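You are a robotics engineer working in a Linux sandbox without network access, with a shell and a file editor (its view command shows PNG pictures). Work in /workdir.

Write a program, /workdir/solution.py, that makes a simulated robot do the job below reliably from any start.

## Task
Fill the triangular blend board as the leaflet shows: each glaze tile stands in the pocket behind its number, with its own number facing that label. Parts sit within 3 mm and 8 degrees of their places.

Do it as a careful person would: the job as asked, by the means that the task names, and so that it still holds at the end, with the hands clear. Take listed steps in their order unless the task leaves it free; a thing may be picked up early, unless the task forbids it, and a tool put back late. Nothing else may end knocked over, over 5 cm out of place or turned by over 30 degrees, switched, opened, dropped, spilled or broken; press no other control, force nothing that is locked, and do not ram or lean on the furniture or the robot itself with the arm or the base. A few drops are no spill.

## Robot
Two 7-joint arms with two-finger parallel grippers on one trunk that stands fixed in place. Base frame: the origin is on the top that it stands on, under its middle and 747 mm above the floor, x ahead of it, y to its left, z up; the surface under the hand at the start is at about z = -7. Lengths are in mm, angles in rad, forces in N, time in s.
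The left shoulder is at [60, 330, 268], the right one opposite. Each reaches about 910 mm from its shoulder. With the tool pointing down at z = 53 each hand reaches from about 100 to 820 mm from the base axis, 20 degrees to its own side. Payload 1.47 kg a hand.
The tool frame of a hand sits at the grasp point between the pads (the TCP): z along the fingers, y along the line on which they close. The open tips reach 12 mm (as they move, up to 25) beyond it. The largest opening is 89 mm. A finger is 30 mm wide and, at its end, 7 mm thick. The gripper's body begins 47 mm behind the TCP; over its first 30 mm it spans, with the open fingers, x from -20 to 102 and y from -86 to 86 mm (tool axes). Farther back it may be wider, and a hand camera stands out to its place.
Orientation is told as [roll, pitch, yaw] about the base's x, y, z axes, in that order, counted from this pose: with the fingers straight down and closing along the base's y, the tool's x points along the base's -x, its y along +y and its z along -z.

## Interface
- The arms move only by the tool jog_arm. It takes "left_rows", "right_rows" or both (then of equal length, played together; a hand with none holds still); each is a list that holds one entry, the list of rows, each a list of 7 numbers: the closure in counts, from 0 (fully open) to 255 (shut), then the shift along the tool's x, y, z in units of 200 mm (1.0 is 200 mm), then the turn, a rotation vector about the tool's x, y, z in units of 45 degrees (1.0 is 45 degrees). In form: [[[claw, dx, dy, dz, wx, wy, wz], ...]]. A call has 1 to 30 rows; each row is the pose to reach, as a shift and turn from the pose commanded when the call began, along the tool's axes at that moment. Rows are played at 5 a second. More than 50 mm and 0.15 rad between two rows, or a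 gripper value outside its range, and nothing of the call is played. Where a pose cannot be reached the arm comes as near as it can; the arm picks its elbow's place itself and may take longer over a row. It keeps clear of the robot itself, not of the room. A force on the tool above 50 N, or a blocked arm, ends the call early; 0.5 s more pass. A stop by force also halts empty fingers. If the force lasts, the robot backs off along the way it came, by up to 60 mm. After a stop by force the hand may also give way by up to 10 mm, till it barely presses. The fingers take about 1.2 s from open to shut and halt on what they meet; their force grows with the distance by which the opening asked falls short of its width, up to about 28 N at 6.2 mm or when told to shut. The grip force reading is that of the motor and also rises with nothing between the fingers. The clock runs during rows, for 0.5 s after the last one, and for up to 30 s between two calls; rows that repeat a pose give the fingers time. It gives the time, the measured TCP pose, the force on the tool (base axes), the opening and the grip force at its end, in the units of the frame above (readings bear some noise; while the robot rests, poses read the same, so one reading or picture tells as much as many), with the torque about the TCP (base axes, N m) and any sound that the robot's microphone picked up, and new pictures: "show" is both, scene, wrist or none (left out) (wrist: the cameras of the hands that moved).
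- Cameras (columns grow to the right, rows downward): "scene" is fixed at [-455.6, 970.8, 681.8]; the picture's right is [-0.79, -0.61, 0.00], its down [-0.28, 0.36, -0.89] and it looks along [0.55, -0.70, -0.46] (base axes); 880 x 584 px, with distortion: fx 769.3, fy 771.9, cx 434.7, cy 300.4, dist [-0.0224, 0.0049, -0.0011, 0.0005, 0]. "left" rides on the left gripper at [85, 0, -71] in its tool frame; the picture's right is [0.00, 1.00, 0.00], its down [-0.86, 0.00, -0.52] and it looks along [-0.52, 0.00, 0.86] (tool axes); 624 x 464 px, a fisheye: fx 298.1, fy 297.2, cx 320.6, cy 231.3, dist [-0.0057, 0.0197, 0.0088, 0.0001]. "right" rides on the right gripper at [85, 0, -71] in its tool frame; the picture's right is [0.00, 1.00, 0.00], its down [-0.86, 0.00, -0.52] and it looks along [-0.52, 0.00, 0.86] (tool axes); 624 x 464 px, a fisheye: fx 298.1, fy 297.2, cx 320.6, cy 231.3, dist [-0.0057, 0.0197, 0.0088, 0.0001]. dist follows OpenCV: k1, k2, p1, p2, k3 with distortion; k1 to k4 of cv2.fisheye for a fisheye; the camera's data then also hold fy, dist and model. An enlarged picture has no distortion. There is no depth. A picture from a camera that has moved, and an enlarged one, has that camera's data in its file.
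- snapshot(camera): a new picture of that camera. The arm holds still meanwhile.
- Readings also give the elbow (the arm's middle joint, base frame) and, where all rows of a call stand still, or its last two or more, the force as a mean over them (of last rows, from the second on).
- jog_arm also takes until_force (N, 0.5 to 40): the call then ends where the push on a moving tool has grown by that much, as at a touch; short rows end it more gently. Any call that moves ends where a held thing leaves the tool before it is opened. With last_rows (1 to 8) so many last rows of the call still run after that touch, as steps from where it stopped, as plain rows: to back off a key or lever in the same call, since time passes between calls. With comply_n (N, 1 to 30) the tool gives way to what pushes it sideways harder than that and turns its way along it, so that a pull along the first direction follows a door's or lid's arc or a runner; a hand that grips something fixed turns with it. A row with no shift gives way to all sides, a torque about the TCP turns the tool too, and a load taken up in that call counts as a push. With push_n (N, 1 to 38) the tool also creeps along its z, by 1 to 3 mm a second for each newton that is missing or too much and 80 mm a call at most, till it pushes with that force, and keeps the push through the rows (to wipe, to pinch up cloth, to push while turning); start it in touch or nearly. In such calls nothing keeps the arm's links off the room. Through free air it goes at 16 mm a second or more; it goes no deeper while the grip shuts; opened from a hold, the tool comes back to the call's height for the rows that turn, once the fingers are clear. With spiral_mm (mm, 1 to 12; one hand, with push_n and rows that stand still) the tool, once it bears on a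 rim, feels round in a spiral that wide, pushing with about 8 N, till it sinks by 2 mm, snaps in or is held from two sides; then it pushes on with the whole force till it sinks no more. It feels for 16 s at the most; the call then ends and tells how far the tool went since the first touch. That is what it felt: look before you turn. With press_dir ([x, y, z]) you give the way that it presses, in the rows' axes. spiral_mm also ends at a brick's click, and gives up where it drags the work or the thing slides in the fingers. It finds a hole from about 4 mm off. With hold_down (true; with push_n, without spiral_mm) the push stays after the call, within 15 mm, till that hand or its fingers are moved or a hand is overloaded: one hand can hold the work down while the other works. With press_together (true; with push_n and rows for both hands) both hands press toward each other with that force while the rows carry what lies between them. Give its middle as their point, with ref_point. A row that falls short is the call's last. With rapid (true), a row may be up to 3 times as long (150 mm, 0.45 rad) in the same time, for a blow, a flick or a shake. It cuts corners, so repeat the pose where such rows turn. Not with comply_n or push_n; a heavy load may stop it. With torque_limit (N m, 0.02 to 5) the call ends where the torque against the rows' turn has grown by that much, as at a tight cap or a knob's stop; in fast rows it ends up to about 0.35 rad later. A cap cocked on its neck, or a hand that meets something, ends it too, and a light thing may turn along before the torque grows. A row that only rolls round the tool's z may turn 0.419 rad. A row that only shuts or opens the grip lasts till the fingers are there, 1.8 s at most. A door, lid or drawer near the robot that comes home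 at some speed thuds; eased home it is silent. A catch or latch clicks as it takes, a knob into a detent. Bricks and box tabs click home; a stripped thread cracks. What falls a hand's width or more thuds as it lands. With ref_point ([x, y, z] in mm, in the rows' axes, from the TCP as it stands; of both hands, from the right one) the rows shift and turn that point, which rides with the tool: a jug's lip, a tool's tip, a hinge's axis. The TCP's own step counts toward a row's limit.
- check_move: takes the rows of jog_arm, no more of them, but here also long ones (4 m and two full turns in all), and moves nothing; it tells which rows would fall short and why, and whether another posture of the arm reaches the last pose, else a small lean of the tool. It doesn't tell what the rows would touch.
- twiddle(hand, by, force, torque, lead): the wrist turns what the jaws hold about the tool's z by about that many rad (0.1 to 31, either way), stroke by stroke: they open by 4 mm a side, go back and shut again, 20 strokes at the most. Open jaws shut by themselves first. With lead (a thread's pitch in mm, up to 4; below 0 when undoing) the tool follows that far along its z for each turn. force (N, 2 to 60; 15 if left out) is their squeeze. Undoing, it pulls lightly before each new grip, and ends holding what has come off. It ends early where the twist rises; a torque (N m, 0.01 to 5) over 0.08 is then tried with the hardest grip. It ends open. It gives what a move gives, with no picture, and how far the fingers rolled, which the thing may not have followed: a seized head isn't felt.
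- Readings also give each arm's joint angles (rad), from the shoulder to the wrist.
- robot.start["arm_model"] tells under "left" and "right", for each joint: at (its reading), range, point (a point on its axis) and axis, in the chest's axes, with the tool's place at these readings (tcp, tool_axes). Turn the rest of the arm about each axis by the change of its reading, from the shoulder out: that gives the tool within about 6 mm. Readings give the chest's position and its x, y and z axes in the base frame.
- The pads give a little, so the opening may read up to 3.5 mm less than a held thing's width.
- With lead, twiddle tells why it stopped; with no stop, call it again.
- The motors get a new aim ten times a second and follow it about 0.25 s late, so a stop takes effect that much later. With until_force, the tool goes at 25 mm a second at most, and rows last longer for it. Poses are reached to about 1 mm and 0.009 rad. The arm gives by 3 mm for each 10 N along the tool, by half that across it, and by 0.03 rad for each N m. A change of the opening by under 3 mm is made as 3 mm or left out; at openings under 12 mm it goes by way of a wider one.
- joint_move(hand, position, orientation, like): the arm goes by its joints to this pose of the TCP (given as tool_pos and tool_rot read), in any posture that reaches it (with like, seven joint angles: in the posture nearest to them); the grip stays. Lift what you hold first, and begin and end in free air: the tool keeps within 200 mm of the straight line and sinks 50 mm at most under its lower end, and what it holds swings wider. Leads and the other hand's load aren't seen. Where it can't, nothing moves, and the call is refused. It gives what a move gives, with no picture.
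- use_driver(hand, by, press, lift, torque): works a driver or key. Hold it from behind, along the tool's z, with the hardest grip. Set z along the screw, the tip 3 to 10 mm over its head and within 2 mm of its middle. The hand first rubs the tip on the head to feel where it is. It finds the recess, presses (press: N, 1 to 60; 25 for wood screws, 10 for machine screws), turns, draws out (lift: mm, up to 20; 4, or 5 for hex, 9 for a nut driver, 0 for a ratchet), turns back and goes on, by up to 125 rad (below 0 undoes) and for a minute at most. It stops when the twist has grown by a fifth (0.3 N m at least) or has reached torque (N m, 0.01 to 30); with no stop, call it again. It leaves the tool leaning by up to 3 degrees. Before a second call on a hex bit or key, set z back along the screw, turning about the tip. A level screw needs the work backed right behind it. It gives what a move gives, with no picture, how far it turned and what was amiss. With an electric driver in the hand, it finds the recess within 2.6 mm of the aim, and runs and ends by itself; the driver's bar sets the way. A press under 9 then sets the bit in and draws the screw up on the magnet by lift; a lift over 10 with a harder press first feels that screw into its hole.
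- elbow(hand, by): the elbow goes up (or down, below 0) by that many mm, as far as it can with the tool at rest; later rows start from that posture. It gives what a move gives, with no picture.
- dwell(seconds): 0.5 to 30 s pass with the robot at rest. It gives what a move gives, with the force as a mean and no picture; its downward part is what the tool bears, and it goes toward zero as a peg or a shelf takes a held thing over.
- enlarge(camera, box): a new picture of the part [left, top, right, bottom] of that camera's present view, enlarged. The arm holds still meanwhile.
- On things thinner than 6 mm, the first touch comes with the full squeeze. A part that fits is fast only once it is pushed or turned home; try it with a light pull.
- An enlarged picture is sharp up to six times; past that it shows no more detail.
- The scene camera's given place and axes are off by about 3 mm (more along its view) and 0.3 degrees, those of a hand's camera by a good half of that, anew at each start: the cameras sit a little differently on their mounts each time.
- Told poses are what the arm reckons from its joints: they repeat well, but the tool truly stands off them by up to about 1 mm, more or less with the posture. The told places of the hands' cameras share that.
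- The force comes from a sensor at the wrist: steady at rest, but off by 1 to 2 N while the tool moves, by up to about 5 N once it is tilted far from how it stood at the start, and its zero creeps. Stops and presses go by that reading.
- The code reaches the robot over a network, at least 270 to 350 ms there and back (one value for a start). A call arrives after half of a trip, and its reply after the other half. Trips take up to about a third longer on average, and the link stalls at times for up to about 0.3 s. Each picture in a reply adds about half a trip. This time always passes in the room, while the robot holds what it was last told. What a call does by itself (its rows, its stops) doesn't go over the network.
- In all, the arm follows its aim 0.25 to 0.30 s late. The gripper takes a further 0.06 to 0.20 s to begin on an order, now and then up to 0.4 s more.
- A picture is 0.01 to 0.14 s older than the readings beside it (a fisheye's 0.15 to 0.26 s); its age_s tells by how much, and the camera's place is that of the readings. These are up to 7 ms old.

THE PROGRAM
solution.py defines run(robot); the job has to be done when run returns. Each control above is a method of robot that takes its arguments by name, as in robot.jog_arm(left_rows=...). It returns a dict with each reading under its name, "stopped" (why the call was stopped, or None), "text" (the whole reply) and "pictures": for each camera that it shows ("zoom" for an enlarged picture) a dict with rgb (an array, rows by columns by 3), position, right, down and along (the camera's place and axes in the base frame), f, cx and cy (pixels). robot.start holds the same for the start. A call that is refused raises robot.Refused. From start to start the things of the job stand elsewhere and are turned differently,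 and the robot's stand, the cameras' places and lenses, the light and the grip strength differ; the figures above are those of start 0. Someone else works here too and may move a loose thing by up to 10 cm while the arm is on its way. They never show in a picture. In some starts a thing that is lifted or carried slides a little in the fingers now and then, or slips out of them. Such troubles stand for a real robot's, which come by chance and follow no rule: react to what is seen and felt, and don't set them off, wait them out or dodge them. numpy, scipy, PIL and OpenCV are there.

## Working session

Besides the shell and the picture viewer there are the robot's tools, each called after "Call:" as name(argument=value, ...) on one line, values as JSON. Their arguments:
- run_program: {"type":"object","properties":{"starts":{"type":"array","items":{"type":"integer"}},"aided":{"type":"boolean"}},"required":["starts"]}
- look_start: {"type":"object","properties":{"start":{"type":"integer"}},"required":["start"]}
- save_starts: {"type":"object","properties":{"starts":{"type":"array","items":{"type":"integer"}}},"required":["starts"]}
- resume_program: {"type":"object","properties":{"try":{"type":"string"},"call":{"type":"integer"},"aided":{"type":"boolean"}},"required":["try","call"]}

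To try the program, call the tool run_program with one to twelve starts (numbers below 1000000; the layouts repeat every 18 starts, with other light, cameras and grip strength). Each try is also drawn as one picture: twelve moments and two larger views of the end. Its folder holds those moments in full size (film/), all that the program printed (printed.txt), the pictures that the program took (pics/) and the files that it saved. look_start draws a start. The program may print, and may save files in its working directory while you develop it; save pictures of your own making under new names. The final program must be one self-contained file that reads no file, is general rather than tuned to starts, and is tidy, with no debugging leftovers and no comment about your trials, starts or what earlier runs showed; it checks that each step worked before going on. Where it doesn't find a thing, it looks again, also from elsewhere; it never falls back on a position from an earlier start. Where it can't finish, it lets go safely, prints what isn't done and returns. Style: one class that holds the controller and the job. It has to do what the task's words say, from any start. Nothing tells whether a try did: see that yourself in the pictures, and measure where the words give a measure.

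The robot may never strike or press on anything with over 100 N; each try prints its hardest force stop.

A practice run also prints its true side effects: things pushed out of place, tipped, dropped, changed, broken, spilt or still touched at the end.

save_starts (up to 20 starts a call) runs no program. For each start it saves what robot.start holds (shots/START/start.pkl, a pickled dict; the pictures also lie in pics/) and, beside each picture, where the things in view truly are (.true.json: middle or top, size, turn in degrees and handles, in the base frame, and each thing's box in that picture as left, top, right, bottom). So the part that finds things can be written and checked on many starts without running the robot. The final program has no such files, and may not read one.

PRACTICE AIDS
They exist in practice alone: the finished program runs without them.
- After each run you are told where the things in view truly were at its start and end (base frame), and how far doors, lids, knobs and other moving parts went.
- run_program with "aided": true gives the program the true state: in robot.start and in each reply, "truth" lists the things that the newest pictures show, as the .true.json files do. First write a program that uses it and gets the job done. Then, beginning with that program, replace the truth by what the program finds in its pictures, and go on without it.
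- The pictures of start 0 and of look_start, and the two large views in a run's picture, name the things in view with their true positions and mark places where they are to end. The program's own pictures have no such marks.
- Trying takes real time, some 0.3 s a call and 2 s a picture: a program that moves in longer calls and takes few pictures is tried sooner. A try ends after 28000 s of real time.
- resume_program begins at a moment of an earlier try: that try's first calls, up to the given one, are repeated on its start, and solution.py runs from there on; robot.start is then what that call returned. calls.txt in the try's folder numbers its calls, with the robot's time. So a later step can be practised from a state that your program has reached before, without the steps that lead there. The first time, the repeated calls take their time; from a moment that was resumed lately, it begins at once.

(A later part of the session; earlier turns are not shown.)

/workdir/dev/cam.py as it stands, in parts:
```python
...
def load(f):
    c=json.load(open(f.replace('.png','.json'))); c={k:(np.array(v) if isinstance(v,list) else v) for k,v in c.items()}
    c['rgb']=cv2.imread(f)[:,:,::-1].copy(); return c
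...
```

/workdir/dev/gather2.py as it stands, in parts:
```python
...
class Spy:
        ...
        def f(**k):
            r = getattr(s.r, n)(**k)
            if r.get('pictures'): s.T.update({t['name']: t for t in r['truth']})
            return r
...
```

```bash
cd /workdir && ls && ls src dev runs && cat src/00_head.py src/01_robot_const.py src/10_geometry.py src/20_arms.py
```

```text
dev
pics
runs
shots
solution.py
src
start0
dev:
armov.py
cam.py
feas.py
gather1.py
gather2.py
kin.py
m1.png
m2.png
mont.py
t1.py
truth.py

runs:
002_start1
003_start0
004_start9
005_start13
005_start9
006_start0
006_start13
006_start9
007_start9
008_start1
008_start10
008_start12
008_start16
008_start3
008_start5
008_start6
008_start8

src:
00_head.py
01_robot_const.py
10_geometry.py
20_arms.py
30_motion.py
40_camera.py
"""Stands the fifteen glaze tiles in the pockets of the triangular blend board.

Lengths are in mm and poses are 4 x 4 matrices. Tile and board frames have x to the right of someone
who reads their numbers, y away from that reader and z up. Their measures are given for scale 1; the
true scale, the heights and all places are measured by the hand cameras.
"""
import itertools
from types import SimpleNamespace as Record

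import cv2
import numpy as np
from scipy import ndimage
from scipy.optimize import least_squares, linear_sum_assignment
from scipy.spatial.transform import Rotation

# The robot. LINKS and TRUNK are capsules (end, end, radius); LINKS are those of the right arm with all
# joints at zero, counted from its shoulder, and the left arm is its mirror image.
HANDS = {"left": -1, "right": 1}
TOOL_DOWN = np.diag([-1.0, 1.0, -1.0, 1.0])
FULL_OPENING = 89.0
LINKS = [
    (0, (0, 0, -250), (0, 0, -110), 48),
    (1, (0, 0, -110), (0, 0, 0), 48), (1, (0, 0, 0), (0, 45, 0), 48),
    (2, (0, 85, 0), (0, 80, 85), 46), (2, (0, 80, 85), (0, 0, 125), 46), (2, (0, 0, 125), (0, 0, 200), 46),
    (3, (0, 0, 200), (52, 0, 293), 45),
    (4, (52, -85, 293), (-20, -80, 365), 44), (4, (-20, -80, 365), (-25, 0, 385), 42),
    (4, (-25, 0, 385), (-25, 0, 460), 42),
    (5, (-25, 0, 460), (-25, -55, 550), 30), (5, (-25, -55, 550), (-25, -65, 635), 35),
    (6, (-25, -30, 635), (-25, 0, 635), 40), (6, (-25, 0, 635), (-101, 0, 635), 40),
    (6, (-101, 0, 635), (-101, 0, 735), 40)]
TRUNK = [((0, 0, 0), (0, 0, 15), 58), ((45, 0, 78), (-75, 0, 78), 34), ((0, 0, 90), (-200, 0, 820), 22)]
    # ---------------------------------------------------------------- geometry

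    @staticmethod
    def pose(x=0.0, y=0.0, z=0.0, yaw=0.0, pitch=0.0, roll=0.0):
        pose = np.eye(4)
        pose[:3, :3] = Rotation.from_euler("xyz", [roll, pitch, yaw]).as_matrix()
        pose[:3, 3] = x, y, z
        return pose

    @staticmethod
    def apply(pose, points):
        return np.asarray(points, float) @ pose[:3, :3].T + pose[:3, 3]

    @staticmethod
    def yaw_of(pose):
        return np.arctan2(pose[1, 0], pose[0, 0])

    @staticmethod
    def wrap(angle):
        return (angle + np.pi) % (2 * np.pi) - np.pi

    @staticmethod
    def gap(a, b):
        """The distance and the angle between two poses."""
        return np.linalg.norm(a[:3, 3] - b[:3, 3]), Rotation.from_matrix(a[:3, :3].T @ b[:3, :3]).magnitude()

    @staticmethod
    def beads(start, end, radius):
        """A capsule as a string of spheres (x, y, z, radius)."""
        count = int(np.linalg.norm(np.subtract(end, start)) / (0.8 * radius)) + 2
        return np.c_[np.linspace(start, end, count), np.full(count, radius)]

    def raised(self, pose, by):
        return self.pose(z=by) @ pose

    # ---------------------------------------------------------------- arm model

    def build_arm(self, hand):
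        """Refers the told arm model to zero joint angles and the base frame."""
        told = self.robot.start["arm_model"][hand]
        chest = np.array(self.robot.start["chest position"])
        axes = np.array(told["axis"])
        arm = Record(points=np.array(told["point"]) + chest, limits=np.array(told["range"]), tool=np.eye(4),
                     axes=axes / np.linalg.norm(axes, axis=1, keepdims=True), side=HANDS[hand])
        arm.tool[:3, :3] = Rotation.from_matrix(np.transpose(told["tool_axes"])).as_matrix()
        arm.tool[:3, 3] = told["tcp"] + chest
        zero = self.link_frames(arm, -np.array([told["at"]]))[0]
        arm.points = np.array([self.apply(frame, point) for frame, point in zip(zero, arm.points)])
        arm.axes = np.einsum("jab,jb->ja", zero[:7, :3, :3], arm.axes)
        arm.tool, arm.shoulder = zero[7] @ arm.tool, arm.points[0]
        strings = [self.beads(*capsule[1:]) for capsule in LINKS]
        arm.owner = np.concatenate([[capsule[0]] * len(string) for capsule, string in zip(LINKS, strings)])
        arm.spheres = np.vstack(strings) * [1, arm.side, 1, 1] + np.r_[arm.shoulder, 0]
        return arm

    @staticmethod
    def link_frames(arm, angles):
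        """How far each link is displaced from the arm's reference posture, for rows of joint angles."""
        frames = np.tile(np.eye(4), (len(angles), 8, 1, 1))
        for j, (point, axis) in enumerate(zip(arm.points, arm.axes)):
            turn = np.tile(np.eye(4), (len(angles), 1, 1))
            turn[:, :3, :3] = Rotation.from_rotvec(angles[:, j, None] * axis).as_matrix()
            turn[:, :3, 3] = point - turn[:, :3, :3] @ point
            frames[:, j + 1] = frames[:, j] @ turn
        return frames

    def postures(self, hand, poses):
        """Elbow-up joint angles for tool poses, and whether each is reached well within the joint ranges."""
        arm, poses = self.arms[hand], np.asarray(poses)
        wrist = poses[:, :3, 3] - 247 * poses[:, :3, 2] - arm.shoulder
        bearing = np.arctan2(wrist[:, 1], wrist[:, 0])
        heading = np.arctan2(-poses[:, 0, 1], poses[:, 1, 1])
        angles = np.tile([0.0, 0.0, 0.0, 2.0, 0.0, 1.1, 0.0], (len(poses), 1))
        angles[:, 0], angles[:, 6] = arm.side * bearing, arm.side * (bearing - heading) - np.pi
        for _ in range(18):
            frames = self.link_frames(arm, angles)
            tool = frames[:, 7] @ arm.tool
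            turn = Rotation.from_matrix(poses[:, :3, :3] @ tool[:, :3, :3].transpose(0, 2, 1)).as_rotvec()
            error = np.c_[(poses[:, :3, 3] - tool[:, :3, 3]) / 300, turn]
            if np.abs(error).max() < 1e-3:
                break
            axes = np.einsum("njab,jb->nja", frames[:, :7, :3, :3], arm.axes)
            points = np.einsum("njab,jb->nja", frames[:, :7, :3, :3], arm.points) + frames[:, :7, :3, 3]
            jacobian = np.concatenate([np.cross(axes, tool[:, None, :3, 3] - points) / 300, axes], axis=2)
            jacobian[:, 2] = 0
            normal = jacobian @ jacobian.transpose(0, 2, 1) + 0.003 * np.eye(7)
            step = np.linalg.solve(normal, jacobian @ error[:, :, None])[:, :, 0]
            angles += step / np.maximum(1, 2 * np.abs(step).max(axis=1, keepdims=True))
        angles[:, 6] = self.wrap(angles[:, 6])
        inside = ((angles > arm.limits[:, 0] + 0.06) & (angles < arm.limits[:, 1] - 0.06)).all(axis=1)
        return angles, inside & (np.abs(error).max(axis=1) < 5e-3) & (angles[:, 3] > 0.6)

    @staticmethod
    def hand_spheres(opening):
        """Fingers, knuckles, body and camera as spheres in the tool frame."""
        half = opening / 2
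        reach = 25 - 13 * (opening / FULL_OPENING) ** 2
        side = [(x, half + 4, reach - z, 4.5) for x in (-11, 0, 11) for z in (4, 13)]
        side += [(x, half + 6, reach - z, 7) for x in (-8, 8) for z in (24, 36)]
        side += [(0, half + 16, reach - 50, 14), (0, 52 + half / 3, -55, 18), (0, 18, -83, 37), (0, 12, -120, 38)]
        side = np.array(side)
        return np.vstack([side, side * [1, -1, 1, 1], [(85, 0, -77, 21), (62, 0, -100, 13)]])

    def body(self, hand, angles, opening):
        """The spheres of an arm and its hand for rows of joint angles, and the link that owns each."""
        arm = self.arms[hand]
        grip = self.hand_spheres(opening)
        spheres = np.vstack([arm.spheres, np.c_[self.apply(arm.tool, grip[:, :3]), grip[:, 3]]])
        owner = np.r_[arm.owner, [7] * len(grip)]
        frames = self.link_frames(arm, np.atleast_2d(angles))[:, owner]
        centres = np.einsum("nsab,sb->nsa", frames[..., :3, :3], spheres[:, :3]) + frames[..., :3, 3]
        return centres, spheres[:, 3], owner

    @staticmethod
    def sphere_gap(a, a_radii, b, b_radii):
        square = (a ** 2).sum(-1)[..., None] + (b ** 2).sum(-1)[..., None, :] - 2 * a @ np.swapaxes(b, -1, -2)
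        return (np.sqrt(np.maximum(square, 0)) - a_radii[:, None] - b_radii).min(axis=(-1, -2))

    def clearance(self, hand, poses, opening, ignore=None):
        """For tool poses: how far the arm stays from the robot, and how far the hand from the things."""
        angles, reached = self.postures(hand, poses)
        centres, radii, owner = self.body(hand, angles, opening)
        other = self.other(hand)
        (fixed,), fixed_radii, _ = self.body(other, self.parking_angles[other], FULL_OPENING)
        fixed, fixed_radii = np.vstack([fixed, self.trunk[:, :3]]), np.r_[fixed_radii, self.trunk[:, 3]]
        far, near, moving = owner >= 5, owner <= 2, owner >= 2
        robot = np.minimum(self.sphere_gap(centres[:, far], radii[far], centres[:, near], radii[near]),
                           self.sphere_gap(centres[:, moving], radii[moving], fixed, fixed_radii))
        things = (self.distance_to_things(centres[:, far], ignore) - radii[far]).min(axis=1)
        return np.where(reached, robot, -100.0), things

    @staticmethod
    def other(hand):
        return "left" if hand == "right" else "right"

    def parking_pose(self, hand):
        arm = self.arms[hand]
        bearing = -2.2 * arm.side
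        x, y = arm.shoulder[:2] + 450 * np.array([np.cos(bearing), np.sin(bearing)])
        return self.pose(x, y, 360, bearing + np.pi) @ TOOL_DOWN
```

```bash
cd /workdir && cat src/30_motion.py src/40_camera.py dev/gather2.py
```

```text
    # ---------------------------------------------------------------- motion

    def tool(self, hand):
        roll, pitch, yaw = self.readings[hand + "_tool_rot"]
        return self.pose(*self.readings[hand + "_tool_pos"], yaw, pitch, roll) @ TOOL_DOWN

    def rows(self, hand, poses):
        """Tool poses as rows for the hand as it stands."""
        steps = np.linalg.inv(self.tool(hand)) @ np.asarray(poses)
        turns = Rotation.from_matrix(steps[:, :3, :3]).as_rotvec()
        for before, turn in zip(turns, turns[1:]):
            long_way = turn * (1 - 2 * np.pi / max(np.linalg.norm(turn), 1e-9))
            if np.linalg.norm(long_way - before) < np.linalg.norm(turn - before):
                turn[:] = long_way
        claw = np.full(len(steps), round(255 * (1 - self.opening[hand] / FULL_OPENING)))
        return {hand + "_rows": [np.c_[claw, steps[:, :3, 3] / 200, turns / (np.pi / 4)].tolist()]}

    def line(self, start, goal, step=40.0):
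        """Poses on the straight way from start to goal, close enough together to be rows."""
        distance, angle = self.gap(start, goal)
        shares = np.linspace(0, 1, int(max(distance / step, angle / 0.13)) + 2)[1:, None]
        turn = Rotation.from_matrix(start[:3, :3].T @ goal[:3, :3]).as_rotvec()
        poses = np.tile(np.eye(4), (len(shares), 1, 1))
        poses[:, :3, :3] = start[:3, :3] @ Rotation.from_rotvec(shares * turn).as_matrix()
        poses[:, :3, 3] = start[:3, 3] + shares * (goal[:3, 3] - start[:3, 3])
        return list(poses)

    def follow(self, hand, path, step=40.0, **options):
        """Moves the hand through poses; False if the robot stopped it on the way."""
        path = list(path)
        while path:
            poses, last = [], self.tool(hand)
            while path and len(poses) < 30 and self.gap(self.tool(hand), last)[1] < 2.7:
                last = self.line(last, path[0], step)[0]
                poses.append(last)
                if np.allclose(last, path[0], atol=1e-6):
                    path.pop(0)
            self.readings = self.robot.jog_arm(**self.rows(hand, poses), **options)
            if self.readings["stopped"] or self.gap(self.tool(hand), poses[-1])[0] > 15:
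                return False
        return True

    def in_reach(self, hand, path):
        """Asks the robot whether the hand can follow the path from where it is."""
        picks = np.unique(np.linspace(0, len(path) - 1, min(len(path), 30)).round().astype(int))
        try:
            return "fall short" not in self.robot.check_move(**self.rows(hand, [path[i] for i in picks]))["text"]
        except self.robot.Refused:
            return False

    def set_opening(self, hand, opening):
        self.opening[hand] = opening
        self.follow(hand, [self.tool(hand)])

    def route(self, hand, start, wrist_angle, goal, height):
        """A path that rises to the height, swings round the shoulder the way the wrist can turn, and sinks."""
        arm = self.arms[hand]
        ends = []
        for pose, joint in ((start, wrist_angle), (goal, self.postures(hand, [goal])[0][0, 6])):
            wrist = (pose[:3, 3] - 247 * pose[:3, 2] - arm.shoulder)[:2]
            heading = np.arctan2(-pose[0, 1], pose[1, 1])
            twist = arm.side * (np.arctan2(wrist[1], wrist[0]) - heading) - np.pi
            ends.append([*wrist, max(pose[2, 3], height), joint + self.wrap(twist - joint),
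                         np.arctan2(pose[2, 0], -pose[2, 2])])
        (a, b), shares = np.array(ends), np.linspace(0, 1, 121)
        radii, bearings = np.hypot([a[0], b[0]], [a[1], b[1]]), np.arctan2([a[1], b[1]], [a[0], b[0]])
        swing = min(1.0, max(abs(b[3] - a[3]), 2 * abs(bearings[1] - bearings[0])) / 1.5)
        across = []
        for share in shares:
            x, y, z, twist, lean = a + share * (b - a)
            middle = swing * min(1.0, 4 * share, 4 - 4 * share)
            radius = max(np.hypot(x, y), radii.min() + middle * max(0.0, 270 - radii.min()))
            bearing = np.arctan2(y, x) if np.ptp(bearings) < 2 else bearings[0] + share * np.diff(bearings)[0]
            lean -= middle * (lean - np.clip(lean, -0.1, 0.3))
            pose = self.pose(0, 0, z, bearing - arm.side * (twist + np.pi), lean) @ TOOL_DOWN
            wrist = arm.shoulder[:2] + radius * np.array([np.cos(bearing), np.sin(bearing)])
            pose[:2, 3] = wrist + 247 * pose[:2, 2]
            across.append(pose)
        path = self.line(start, across[0])
        for pose, following in zip(across[1:], across[2:]):
            distance, angle = self.gap(path[-1], following)
            if distance > 40 or angle > 0.13:
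                path.append(pose)
        return path + [across[-1]] + self.line(across[-1], goal)

    def travel(self, hand, goal, height):
        """Takes the hand to the goal over everything lower than the height; False if it does not get there."""
        for extra in (0, 80, 180):
            start = self.tool(hand)
            path = self.route(hand, start, self.readings[hand + "_joint angles"][6], goal, height + extra)
            if self.in_reach(hand, path):
                return self.follow(hand, path) and self.gap(self.tool(hand), goal)[0] < 5
        return False

    def swing(self, hand, goal):
        """Goes by the joints into the elbow-up posture at a goal high above the table."""
        angles, _ = self.postures(hand, [goal])
        orientation = Rotation.from_matrix((goal @ TOOL_DOWN)[:3, :3]).as_euler("xyz")
        try:
            self.readings = self.robot.joint_move(hand=hand, position=goal[:3, 3].tolist(),
                                                  orientation=orientation.tolist(), like=angles[0].tolist())
        except self.robot.Refused:
            return False
        return not self.readings["stopped"]

    def survey_pose(self, hand, bearing, radius=330, height=330, twist=1.57):
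        arm = self.arms[hand]
        x, y = arm.shoulder[:2] + radius * np.array([np.cos(bearing), arm.side * np.sin(bearing)])
        return self.pose(x, y, height, arm.side * (bearing - twist - np.pi), 0.3) @ TOOL_DOWN

    # ---------------------------------------------------------------- cameras

    def as_view(self, hand, picture):
        """A picture of a hand camera with its pose, and the state of that hand."""
        pose = np.eye(4)
        pose[:3, :3] = Rotation.from_matrix(np.c_[picture["right"], picture["down"], picture["along"]]).as_matrix()
        pose[:3, 3] = picture["position"]
        return Record(hand=hand, rgb=picture["rgb"], pose=pose, centre=np.array([picture["cx"], picture["cy"]]),
                      focal=np.array([picture["f"], picture.get("fy", picture["f"])]),
                      fisheye=picture["dist"] if picture.get("model") == "fisheye" else None,
                      opening=self.readings[hand + "_gripper_width"])

    @staticmethod
    def project(view, points):
        local = (np.asarray(points, float) - view.pose[:3, 3]) @ view.pose[:3, :3]
        if view.fisheye is None:
            return view.centre + view.focal * local[..., :2] / np.maximum(local[..., 2:], 1.0)
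        across = np.linalg.norm(local[..., :2], axis=-1, keepdims=True) + 1e-9
        angle = np.minimum(np.arctan2(across, local[..., 2:]), 1.5)
        bent = angle * np.polyval([*view.fisheye[::-1], 1], angle ** 2)
        return view.centre + view.focal * local[..., :2] * bent / across

    @staticmethod
    def rays(view, pixels):
        """Unit directions in the base frame through pixels."""
        flat = (np.asarray(pixels, float) - view.centre) / view.focal
        bent = np.linalg.norm(flat, axis=-1, keepdims=True) + 1e-9
        angle = np.arctan(bent)
        if view.fisheye is not None:
            angle = bent
            for _ in range(6):
                angle = bent / np.polyval([*view.fisheye[::-1], 1], angle ** 2)
        return np.concatenate([flat / bent * np.sin(angle), np.cos(angle)], axis=-1) @ view.pose[:3, :3].T

    @staticmethod
    def sample(image, pixels):
        """Interpolated image values at pixels of any shape."""
        flat = np.asarray(pixels, np.float32).reshape(-1, 2)
        padded = np.resize(flat, (len(flat) // 1024 + 1, 1024, 2))
        values = cv2.remap(image, padded, None, cv2.INTER_LINEAR, borderMode=cv2.BORDER_REPLICATE)
        return values.reshape(-1, *image.shape[2:])[:len(flat)].reshape(*np.shape(pixels)[:-1], *image.shape[2:])

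    def wide_view(self, hand):
        return self.as_view(hand, self.robot.snapshot(camera=hand)["pictures"][hand])

    def close_view(self, hand, points):
        """An enlarged picture of the region that holds the points."""
        lens = self.lenses[hand]
        pixels = self.project(lens, self.apply(np.linalg.inv(self.tool(hand)), points))
        size = np.array(lens.rgb.shape[1::-1])
        half = np.clip(np.ptp(pixels, axis=0).max() / 2, 52, size.min() / 2)
        middle = np.clip((pixels.min(axis=0) + pixels.max(axis=0)) / 2, half, size - half)
        box = np.r_[middle - half, middle + half].round().astype(int).tolist()
        return self.as_view(hand, self.robot.enlarge(camera=hand, box=box)["pictures"]["zoom"])

    def viewing_pose(self, hand, target, azimuth, elevation, distance, aside):
        """The tool pose whose camera sees the target from that direction, turned aside by an angle."""
        eye = target + distance * np.r_[np.cos(elevation) * np.array([np.cos(azimuth), np.sin(azimuth)]),
                                        np.sin(elevation)]
        ahead = np.arctan2(np.sin(elevation), np.cos(elevation) * np.cos(aside))
        pose = self.pose(yaw=azimuth + np.pi + aside, pitch=ahead - 1.15) @ TOOL_DOWN
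        pose[:3, 3] = eye - pose[:3, :3] @ self.lenses[hand].pose[:3, 3]
        return pose

    def __init__(self, robot):
        self.robot, self.readings = robot, robot.start
        self.arms = {hand: self.build_arm(hand) for hand in HANDS}
        self.trunk = np.vstack([self.beads(*capsule) for capsule in TRUNK])
        self.parking_angles = {hand: self.postures(hand, [self.parking_pose(hand)])[0][0] for hand in HANDS}
        self.opening = {h: FULL_OPENING for h in HANDS}
        self.lenses = {h: self.as_view(h, robot.start['pictures'][h]) for h in HANDS}
        for h in HANDS: self.lenses[h].pose = np.linalg.inv(self.tool(h)) @ self.lenses[h].pose
    def distance_to_things(self, c, i): return np.minimum(c[..., 2] - 65, (self.tip - c[..., 0]) * .9 + c[..., 2] * .43)
import json, pickle
NAMES="one two three four five six seven eight nine ten eleven twelve thirteen fourteen fifteen".split()
class Spy:
    def __init__(s, r): s.r = r; s.start = r.start; s.Refused = r.Refused; s.T = {t['name']: t for t in r.start['truth']}
    def __getattr__(s, n):
        def f(**k):
            r = getattr(s.r, n)(**k)
            if r.get('pictures'): s.T.update({t['name']: t for t in r['truth']})
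            return r
        return f
def run(robot):
    robot = Spy(robot); j = J(robot); T = robot.T; log = open('log.txt', 'w'); D = []; rng = np.random.default_rng(int(j.tool('left')[0, 3] * 10))
    def keep(v, kind, n=None):
        d = dict(vars(v)); d['rgb'] = cv2.imencode('.png', v.rgb)[1]; d.update(kind=kind, n=n, tool=j.tool(v.hand), truth=dict(T)); D.append(d)
    def say(h, *a): print(h, *a, j.readings['time'], j.readings[h+'_tool_pos'], j.readings[h+'_joint angles'], file=log)
    order = sorted(HANDS, key=lambda h: -abs(j.tool(h)[1, 3]))
    for h in order:
        j.follow(h, [j.raised(j.tool(h), max(0, 360 - j.tool(h)[2, 3]))])
    say(order[0], 'park', j.swing(order[0], j.parking_pose(order[0])))
    done = set()
    for h in order[::-1]:
        for k, b in enumerate((1.2, .75, .3, -.15, -.65, -1.2)):
            g = j.survey_pose(h, b, 360, 270)
            ok = j.swing(h, j.raised(g, 80)) and j.travel(h, g, 200) if k == 0 else j.travel(h, g, 200)
            say(h, 'survey', round(b, 2), ok); keep(j.wide_view(h), 'survey')
        j.swing(h, j.survey_pose(h, .4, 360, 350))
        if 'blend board' not in T:
            j.swing(h, j.parking_pose(h)); continue
        b = T['blend board']; j.tip = b['centre'][0] + b['size'][1] / 2; bc = np.array([b['centre'][0] - 30, b['centre'][1], b['foot_top_z'][1]])
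        def go(target, azs, els, ds):
            c = [(a, e, d, s) for d in ds for a in azs for e in els for s in (0, -.5, .5)]
            P = [j.viewing_pose(h, target, *x) for x in c]; r, t = j.clearance(h, P, 89)
            for i in np.flatnonzero((r > 25) & (t > 20))[:3]:
                if j.travel(h, P[i], 150): return True
                say(h, 'failed', c[i], r[i])
            return False
        for az, el, d, rad in ((3.14, 1.1, 330, 130), (1.57, 1.2, 250, 110), (-1.57, 1.2, 250, 110), (3.14, 1.0, 170, 45)):
            if go(bc, (az, az + .3, az - .3), (el,), (d,)):
                keep(j.close_view(h, bc + rad * np.array([[1, 0, 0], [-1, 0, 0], [0, 1, 0], [0, -1, 0]])), 'board'); say(h, 'board')
        for n in sorted(range(1, 16), key=lambda n: T.get(f'number {NAMES[n-1]} tile', {'centre': [0, 0]})['centre'][1]):
            t = T.get(f'number {NAMES[n-1]} tile')
            if t is None or n in done or (h == order[1] and (t['centre'][1] - bc[1]) * HANDS[h] > 0): continue
            c = np.array(t['centre']); az = np.radians(t['yaw'] - 90) + (np.pi if rng.random() < .2 else 0)
            if go(c, az + rng.permutation([0, .3, -.3, .6, -.6, .9, -.9, 1.57]), rng.permutation([.9, 1.05]), (190, 260)):
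                keep(j.close_view(h, c + 48 * np.vstack([np.eye(3), -np.eye(3)])), 'tile', n); done.add(n); say(h, 'tile', n)
        j.follow(h, [j.raised(j.tool(h), max(0, 360 - j.tool(h)[2, 3]))])
        say(h, 'park', j.swing(h, j.parking_pose(h)))
    pickle.dump(dict(views=D, truth=T, lenses={h: j.lenses[h].pose for h in HANDS}, start={k: v for k, v in robot.start.items()}), open('data.pkl', 'wb'))
```

```bash
cd /workdir && cat dev/cam.py dev/truth.py dev/mont.py; for s in 1 3 5 6 8 10 12 16; do echo == $s; grep -c . runs/008_start$s/log.txt; grep -E "False|failed" runs/008_start$s/log.txt | cut -c1-150; done; python3 - <<'E'
import pickle
d=pickle.load(open('runs/008_start1/data.pkl','rb'))
for k,v in d['truth'].items(): print(k,v)
print([(v['hand'],v['kind'],v['n']) for v in d['views']])
E
```

```text
import numpy as np,cv2,json
def load(f):
    c=json.load(open(f.replace('.png','.json'))); c={k:(np.array(v) if isinstance(v,list) else v) for k,v in c.items()}
    c['rgb']=cv2.imread(f)[:,:,::-1].copy(); return c
def axes(c):
    u,_,v=np.linalg.svd(np.array([c['right'],c['down'],c['along']])); return u@v
def proj(c,P):
    X=(np.asarray(P,float)-c['position'])@axes(c).T
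    m=c.get('model'); x=X[...,0]/X[...,2]; y=X[...,1]/X[...,2]
    if m=='fisheye':
        r=np.hypot(X[...,0],X[...,1])+1e-9; t=np.arctan2(r,X[...,2]); k=c['dist']
        d=t*(1+k[0]*t**2+k[1]*t**4+k[2]*t**6+k[3]*t**8); x=X[...,0]/r*d; y=X[...,1]/r*d
    elif m=='radial':
        k1,k2,p1,p2,k3=c['dist']; r2=x*x+y*y; g=1+k1*r2+k2*r2*r2
        x,y=x*g+2*p1*x*y+p2*(r2+2*x*x),y*g+p1*(r2+2*y*y)+2*p2*x*y
    return np.stack([c['f']*x+c['cx'],c.get('fy',c['f'])*y+c['cy']],-1)
def ray(c,uv):
    uv=np.asarray(uv,float); x=(uv[...,0]-c['cx'])/c['f']; y=(uv[...,1]-c['cy'])/c.get('fy',c['f']); m=c.get('model')
    if m=='fisheye':
        d=np.hypot(x,y)+1e-9;t=d.copy();k=c['dist']
        for _ in range(8): t=d/(1+k[0]*t**2+k[1]*t**4+k[2]*t**6+k[3]*t**8)
        v=np.stack([x/d*np.sin(t),y/d*np.sin(t),np.cos(t)],-1)
    else:
        if m=='radial':
            r2=x*x+y*y; g=1+c['dist'][0]*r2; x=x/g;y=y/g
        v=np.stack([x,y,np.ones_like(x)],-1)
    v=v@axes(c); return v/np.linalg.norm(v,axis=-1,keepdims=True)
def tri(obs):
    A=np.zeros((3,3));b=np.zeros(3)
    for c,uv in obs:
        d=ray(c,uv);M=np.eye(3)-np.outer(d,d);A+=M;b+=M@c['position']
    return np.linalg.solve(A,b)
import json,glob,pickle,numpy as np
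NAMES="one two three four five six seven eight nine ten eleven twelve thirteen fourteen fifteen".split()
def truth(s):
    T={}
    for f in glob.glob(f'/workdir/shots/{s}/pics/*.true.json'):
        for t in json.load(open(f))['things']:
            n=t['name']
            if n.startswith('number '): n=NAMES.index(n.split()[1])+1
            T[n]=t
    return T
if __name__=='__main__':
    for s in range(18):
        T=truth(s); st=pickle.load(open(f'/workdir/shots/{s}/start.pkl','rb'))
        print('---',s,st['left_tool_pos'],st['right_tool_pos'],st['left_tool_rot'],st['right_tool_rot'], st['pictures']['scene']['position'])
        for k,t in T.items():
            if isinstance(k,str): print('  ',k,t['centre'],t['size'],t['yaw'],t['tilt'],t['foot_top_z'])
        print('  ',' '.join(f"{k}:({T[k]['centre'][0]:.0f},{T[k]['centre'][1]:.0f},{T[k]['yaw']:.0f})" for k in range(1,16) if k in T))
        print('  ',set((tuple(T[k]['size']),T[k]['tilt']) for k in range(1,16) if k in T))
import sys,cv2,numpy as np
out=sys.argv[1]; cols=int(sys.argv[2]); sc=float(sys.argv[3]); fs=sys.argv[4:]
ims=[cv2.imread(f) for f in fs]
ims=[cv2.resize(i,None,fx=sc,fy=sc,interpolation=cv2.INTER_AREA if sc<1 else cv2.INTER_CUBIC) for i in ims]
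h=max(i.shape[0] for i in ims); w=max(i.shape[1] for i in ims)
rows=(len(ims)+cols-1)//cols
M=np.zeros((rows*h,cols*w,3),np.uint8)
for k,i in enumerate(ims):
    r,c=divmod(k,cols); M[r*h:r*h+i.shape[0],c*w:c*w+i.shape[1]]=i
    cv2.putText(M,'/'.join(fs[k].split('/')[-3:]).replace('/pics',''),(c*w+4,r*h+14),0,0.45,(0,255,255),1)
cv2.imwrite(out,M)
== 1
38
== 3
38
== 5
38
== 6
38
== 8
38
== 10
38
== 12
38
== 16
38
number one tile {'name': 'number one tile', 'centre': [432.0, 444.0, 27.0], 'size': [33.0, 25.0, 60.0], 'yaw': -93.0, 'tilt': 0, 'foot_top_z': [-3.0, 58.0]}
number three tile {'name': 'number three tile', 'centre': [513.0, 394.0, 27.0], 'size': [33.0, 25.0, 60.0], 'yaw': -72.0, 'tilt': 0, 'foot_top_z': [-3.0, 58.0]}
number four tile {'name': 'number four tile', 'centre': [129.0, 59.0, 28.0], 'size': [33.0, 25.0, 61.0], 'yaw': -83.0, 'tilt': 0, 'foot_top_z': [-3.0, 58.0]}
number five tile {'name': 'number five tile', 'centre': [444.0, 564.0, 28.0], 'size': [33.0, 25.0, 61.0], 'yaw': 51.0, 'tilt': 0, 'foot_top_z': [-3.0, 58.0]}
number six tile {'name': 'number six tile', 'centre': [336.0, -14.0, 28.0], 'size': [33.0, 25.0, 61.0], 'yaw': -89.0, 'tilt': 0, 'foot_top_z': [-3.0, 58.0]}
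number seven tile {'name': 'number seven tile', 'centre': [174.0, 462.0, 27.0], 'size': [33.0, 25.0, 60.0], 'yaw': -140.0, 'tilt': 0, 'foot_top_z': [-3.0, 58.0]}
number eight tile {'name': 'number eight tile', 'centre': [528.0, 481.0, 27.0], 'size': [33.0, 25.0, 60.0], 'yaw': -104.0, 'tilt': 0, 'foot_top_z': [-3.0, 57.0]}
number nine tile {'name': 'number nine tile', 'centre': [375.0, 502.0, 27.0], 'size': [33.0, 25.0, 60.0], 'yaw': -92.0, 'tilt': 0, 'foot_top_z': [-3.0, 57.0]}
number ten tile {'name': 'number ten tile', 'centre': [356.0, -87.0, 27.0], 'size': [33.0, 25.0, 60.0], 'yaw': -100.0, 'tilt': 0, 'foot_top_z': [-3.0, 57.0]}
number eleven tile {'name': 'number eleven tile', 'centre': [408.0, -32.0, 28.0], 'size': [33.0, 25.0, 62.0], 'yaw': -69.0, 'tilt': 0, 'foot_top_z': [-3.0, 59.0]}
number twelve tile {'name': 'number twelve tile', 'centre': [221.0, 600.0, 27.0], 'size': [33.0, 25.0, 60.0], 'yaw': -59.0, 'tilt': 0, 'foot_top_z': [-3.0, 58.0]}
number thirteen tile {'name': 'number thirteen tile', 'centre': [517.0, 550.0, 27.0], 'size': [33.0, 25.0, 60.0], 'yaw': -117.0, 'tilt': 0, 'foot_top_z': [-3.0, 58.0]}
number fourteen tile {'name': 'number fourteen tile', 'centre': [280.0, -76.0, 28.0], 'size': [33.0, 25.0, 61.0], 'yaw': -48.0, 'tilt': 0, 'foot_top_z': [-3.0, 58.0]}
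number fifteen tile {'name': 'number fifteen tile', 'centre': [268.0, 9.0, 28.0], 'size': [33.0, 25.0, 62.0], 'yaw': -89.0, 'tilt': 0, 'foot_top_z': [-3.0, 59.0]}
leaflet {'name': 'leaflet', 'centre': [637.0, 102.0, 121.0], 'size': [393.0, 180.0, 248.0], 'yaw': -94.0, 'tilt': 0, 'foot_top_z': [-3.0, 245.0]}
blend board {'name': 'blend board', 'centre': [391.0, 221.0, 12.0], 'size': [372.0, 288.0, 30.0], 'yaw': -96.0, 'tilt': 0, 'foot_top_z': [-3.0, 27.0]}
number two tile {'name': 'number two tile', 'centre': [112.0, -58.0, 27.0], 'size': [33.0, 25.0, 60.0], 'yaw': -136.0, 'tilt': 0, 'foot_top_z': [-3.0, 57.0]}
grey kiln shelf {'name': 'grey kiln shelf', 'centre': [364.0, -766.0, 16.0], 'size': [229.0, 116.0, 9.0], 'yaw': -96.0, 'tilt': 0, 'foot_top_z': [11.0, 20.0]}
beige kiln shelf {'name': 'beige kiln shelf', 'centre': [205.0, -749.0, 16.0], 'size': [229.0, 116.0, 9.0], 'yaw': -96.0, 'tilt': 0, 'foot_top_z': [11.0, 20.0]}
[('right', 'survey', None), ('right', 'survey', None), ('right', 'survey', None), ('right', 'survey', None), ('right', 'survey', None), ('right', 'survey', None), ('right', 'board', None), ('right', 'board', None), ('right', 'board', None), ('right', 'board', None), ('right', 'tile', 10), ('right', 'tile', 14), ('right', 'tile', 2), ('right', 'tile', 11), ('right', 'tile', 6), ('right', 'tile', 15), ('right', 'tile', 4), ('left', 'survey', None), ('left', 'survey', None), ('left', 'survey', None), ('left', 'survey', None), ('left', 'survey', None), ('left', 'survey', None), ('left', 'board', None), ('left', 'board', None), ('left', 'board', None), ('left', 'board', None), ('left', 'tile', 3), ('left', 'tile', 1), ('left', 'tile', 7), ('left', 'tile', 8), ('left', 'tile', 9), ('left', 'tile', 13), ('left', 'tile', 5), ('left', 'tile', 12)]
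```

```bash
cd /workdir && cat > dev/data.py <<'E'
import pickle,cv2,numpy as np,glob
from types import SimpleNamespace as Record
NAMES="one two three four five six seven eight nine ten eleven twelve thirteen fourteen fifteen".split()
SETS={int(f.split('start')[1].split('/')[0]):f for f in sorted(glob.glob('/workdir/runs/00[68]_start*/data.pkl'))}
def load(s):
    d=pickle.load(open(SETS[s] if isinstance(s,int) else s,'rb'))
    V=[]
    for v in d['views']:
        v=dict(v); v['rgb']=cv2.imdecode(v['rgb'],1); V.append(Record(**v))
    T={}
    for k,t in d['truth'].items():
        T[NAMES.index(k.split()[1])+1 if k.startswith('number ') else k]=t
    return Record(views=V,T=T,lenses=d['lenses'],start=d['start'])
def sheet(ims,cols,out,sc=1.0,labels=None):
    ims=[cv2.resize(np.ascontiguousarray(i),None,fx=sc,fy=sc,interpolation=cv2.INTER_AREA if sc<1 else cv2.INTER_CUBIC) if sc!=1 else i for i in ims]
    ims=[np.dstack([i]*3) if i.ndim==2 else i for i in ims]
    h=max(i.shape[0] for i in ims); w=max(i.shape[1] for i in ims); rows=(len(ims)+cols-1)//cols
    M=np.zeros((rows*h,cols*w,3),np.uint8)
    for k,i in enumerate(ims):
        r,c=divmod(k,cols); M[r*h:r*h+i.shape[0],c*w:c*w+i.shape[1]]=np.clip(i,0,255)
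        if labels is not None: cv2.putText(M,str(labels[k]),(c*w+3,r*h+12),0,0.42,(255,255,0),1)
    cv2.imwrite(out,M[:,:,::-1])
E
python3 - <<'E'
import sys; sys.path.insert(0,'dev')
from data import *
d=load(1)
sheet([v.rgb for v in d.views if v.kind=='board'][:4],2,'dev/m1.png')
sheet([v.rgb for v in d.views if v.kind=='tile'],5,'dev/m2.png',.55,[v.n for v in d.views if v.kind=='tile'])
E
```

```text
(no output)
```

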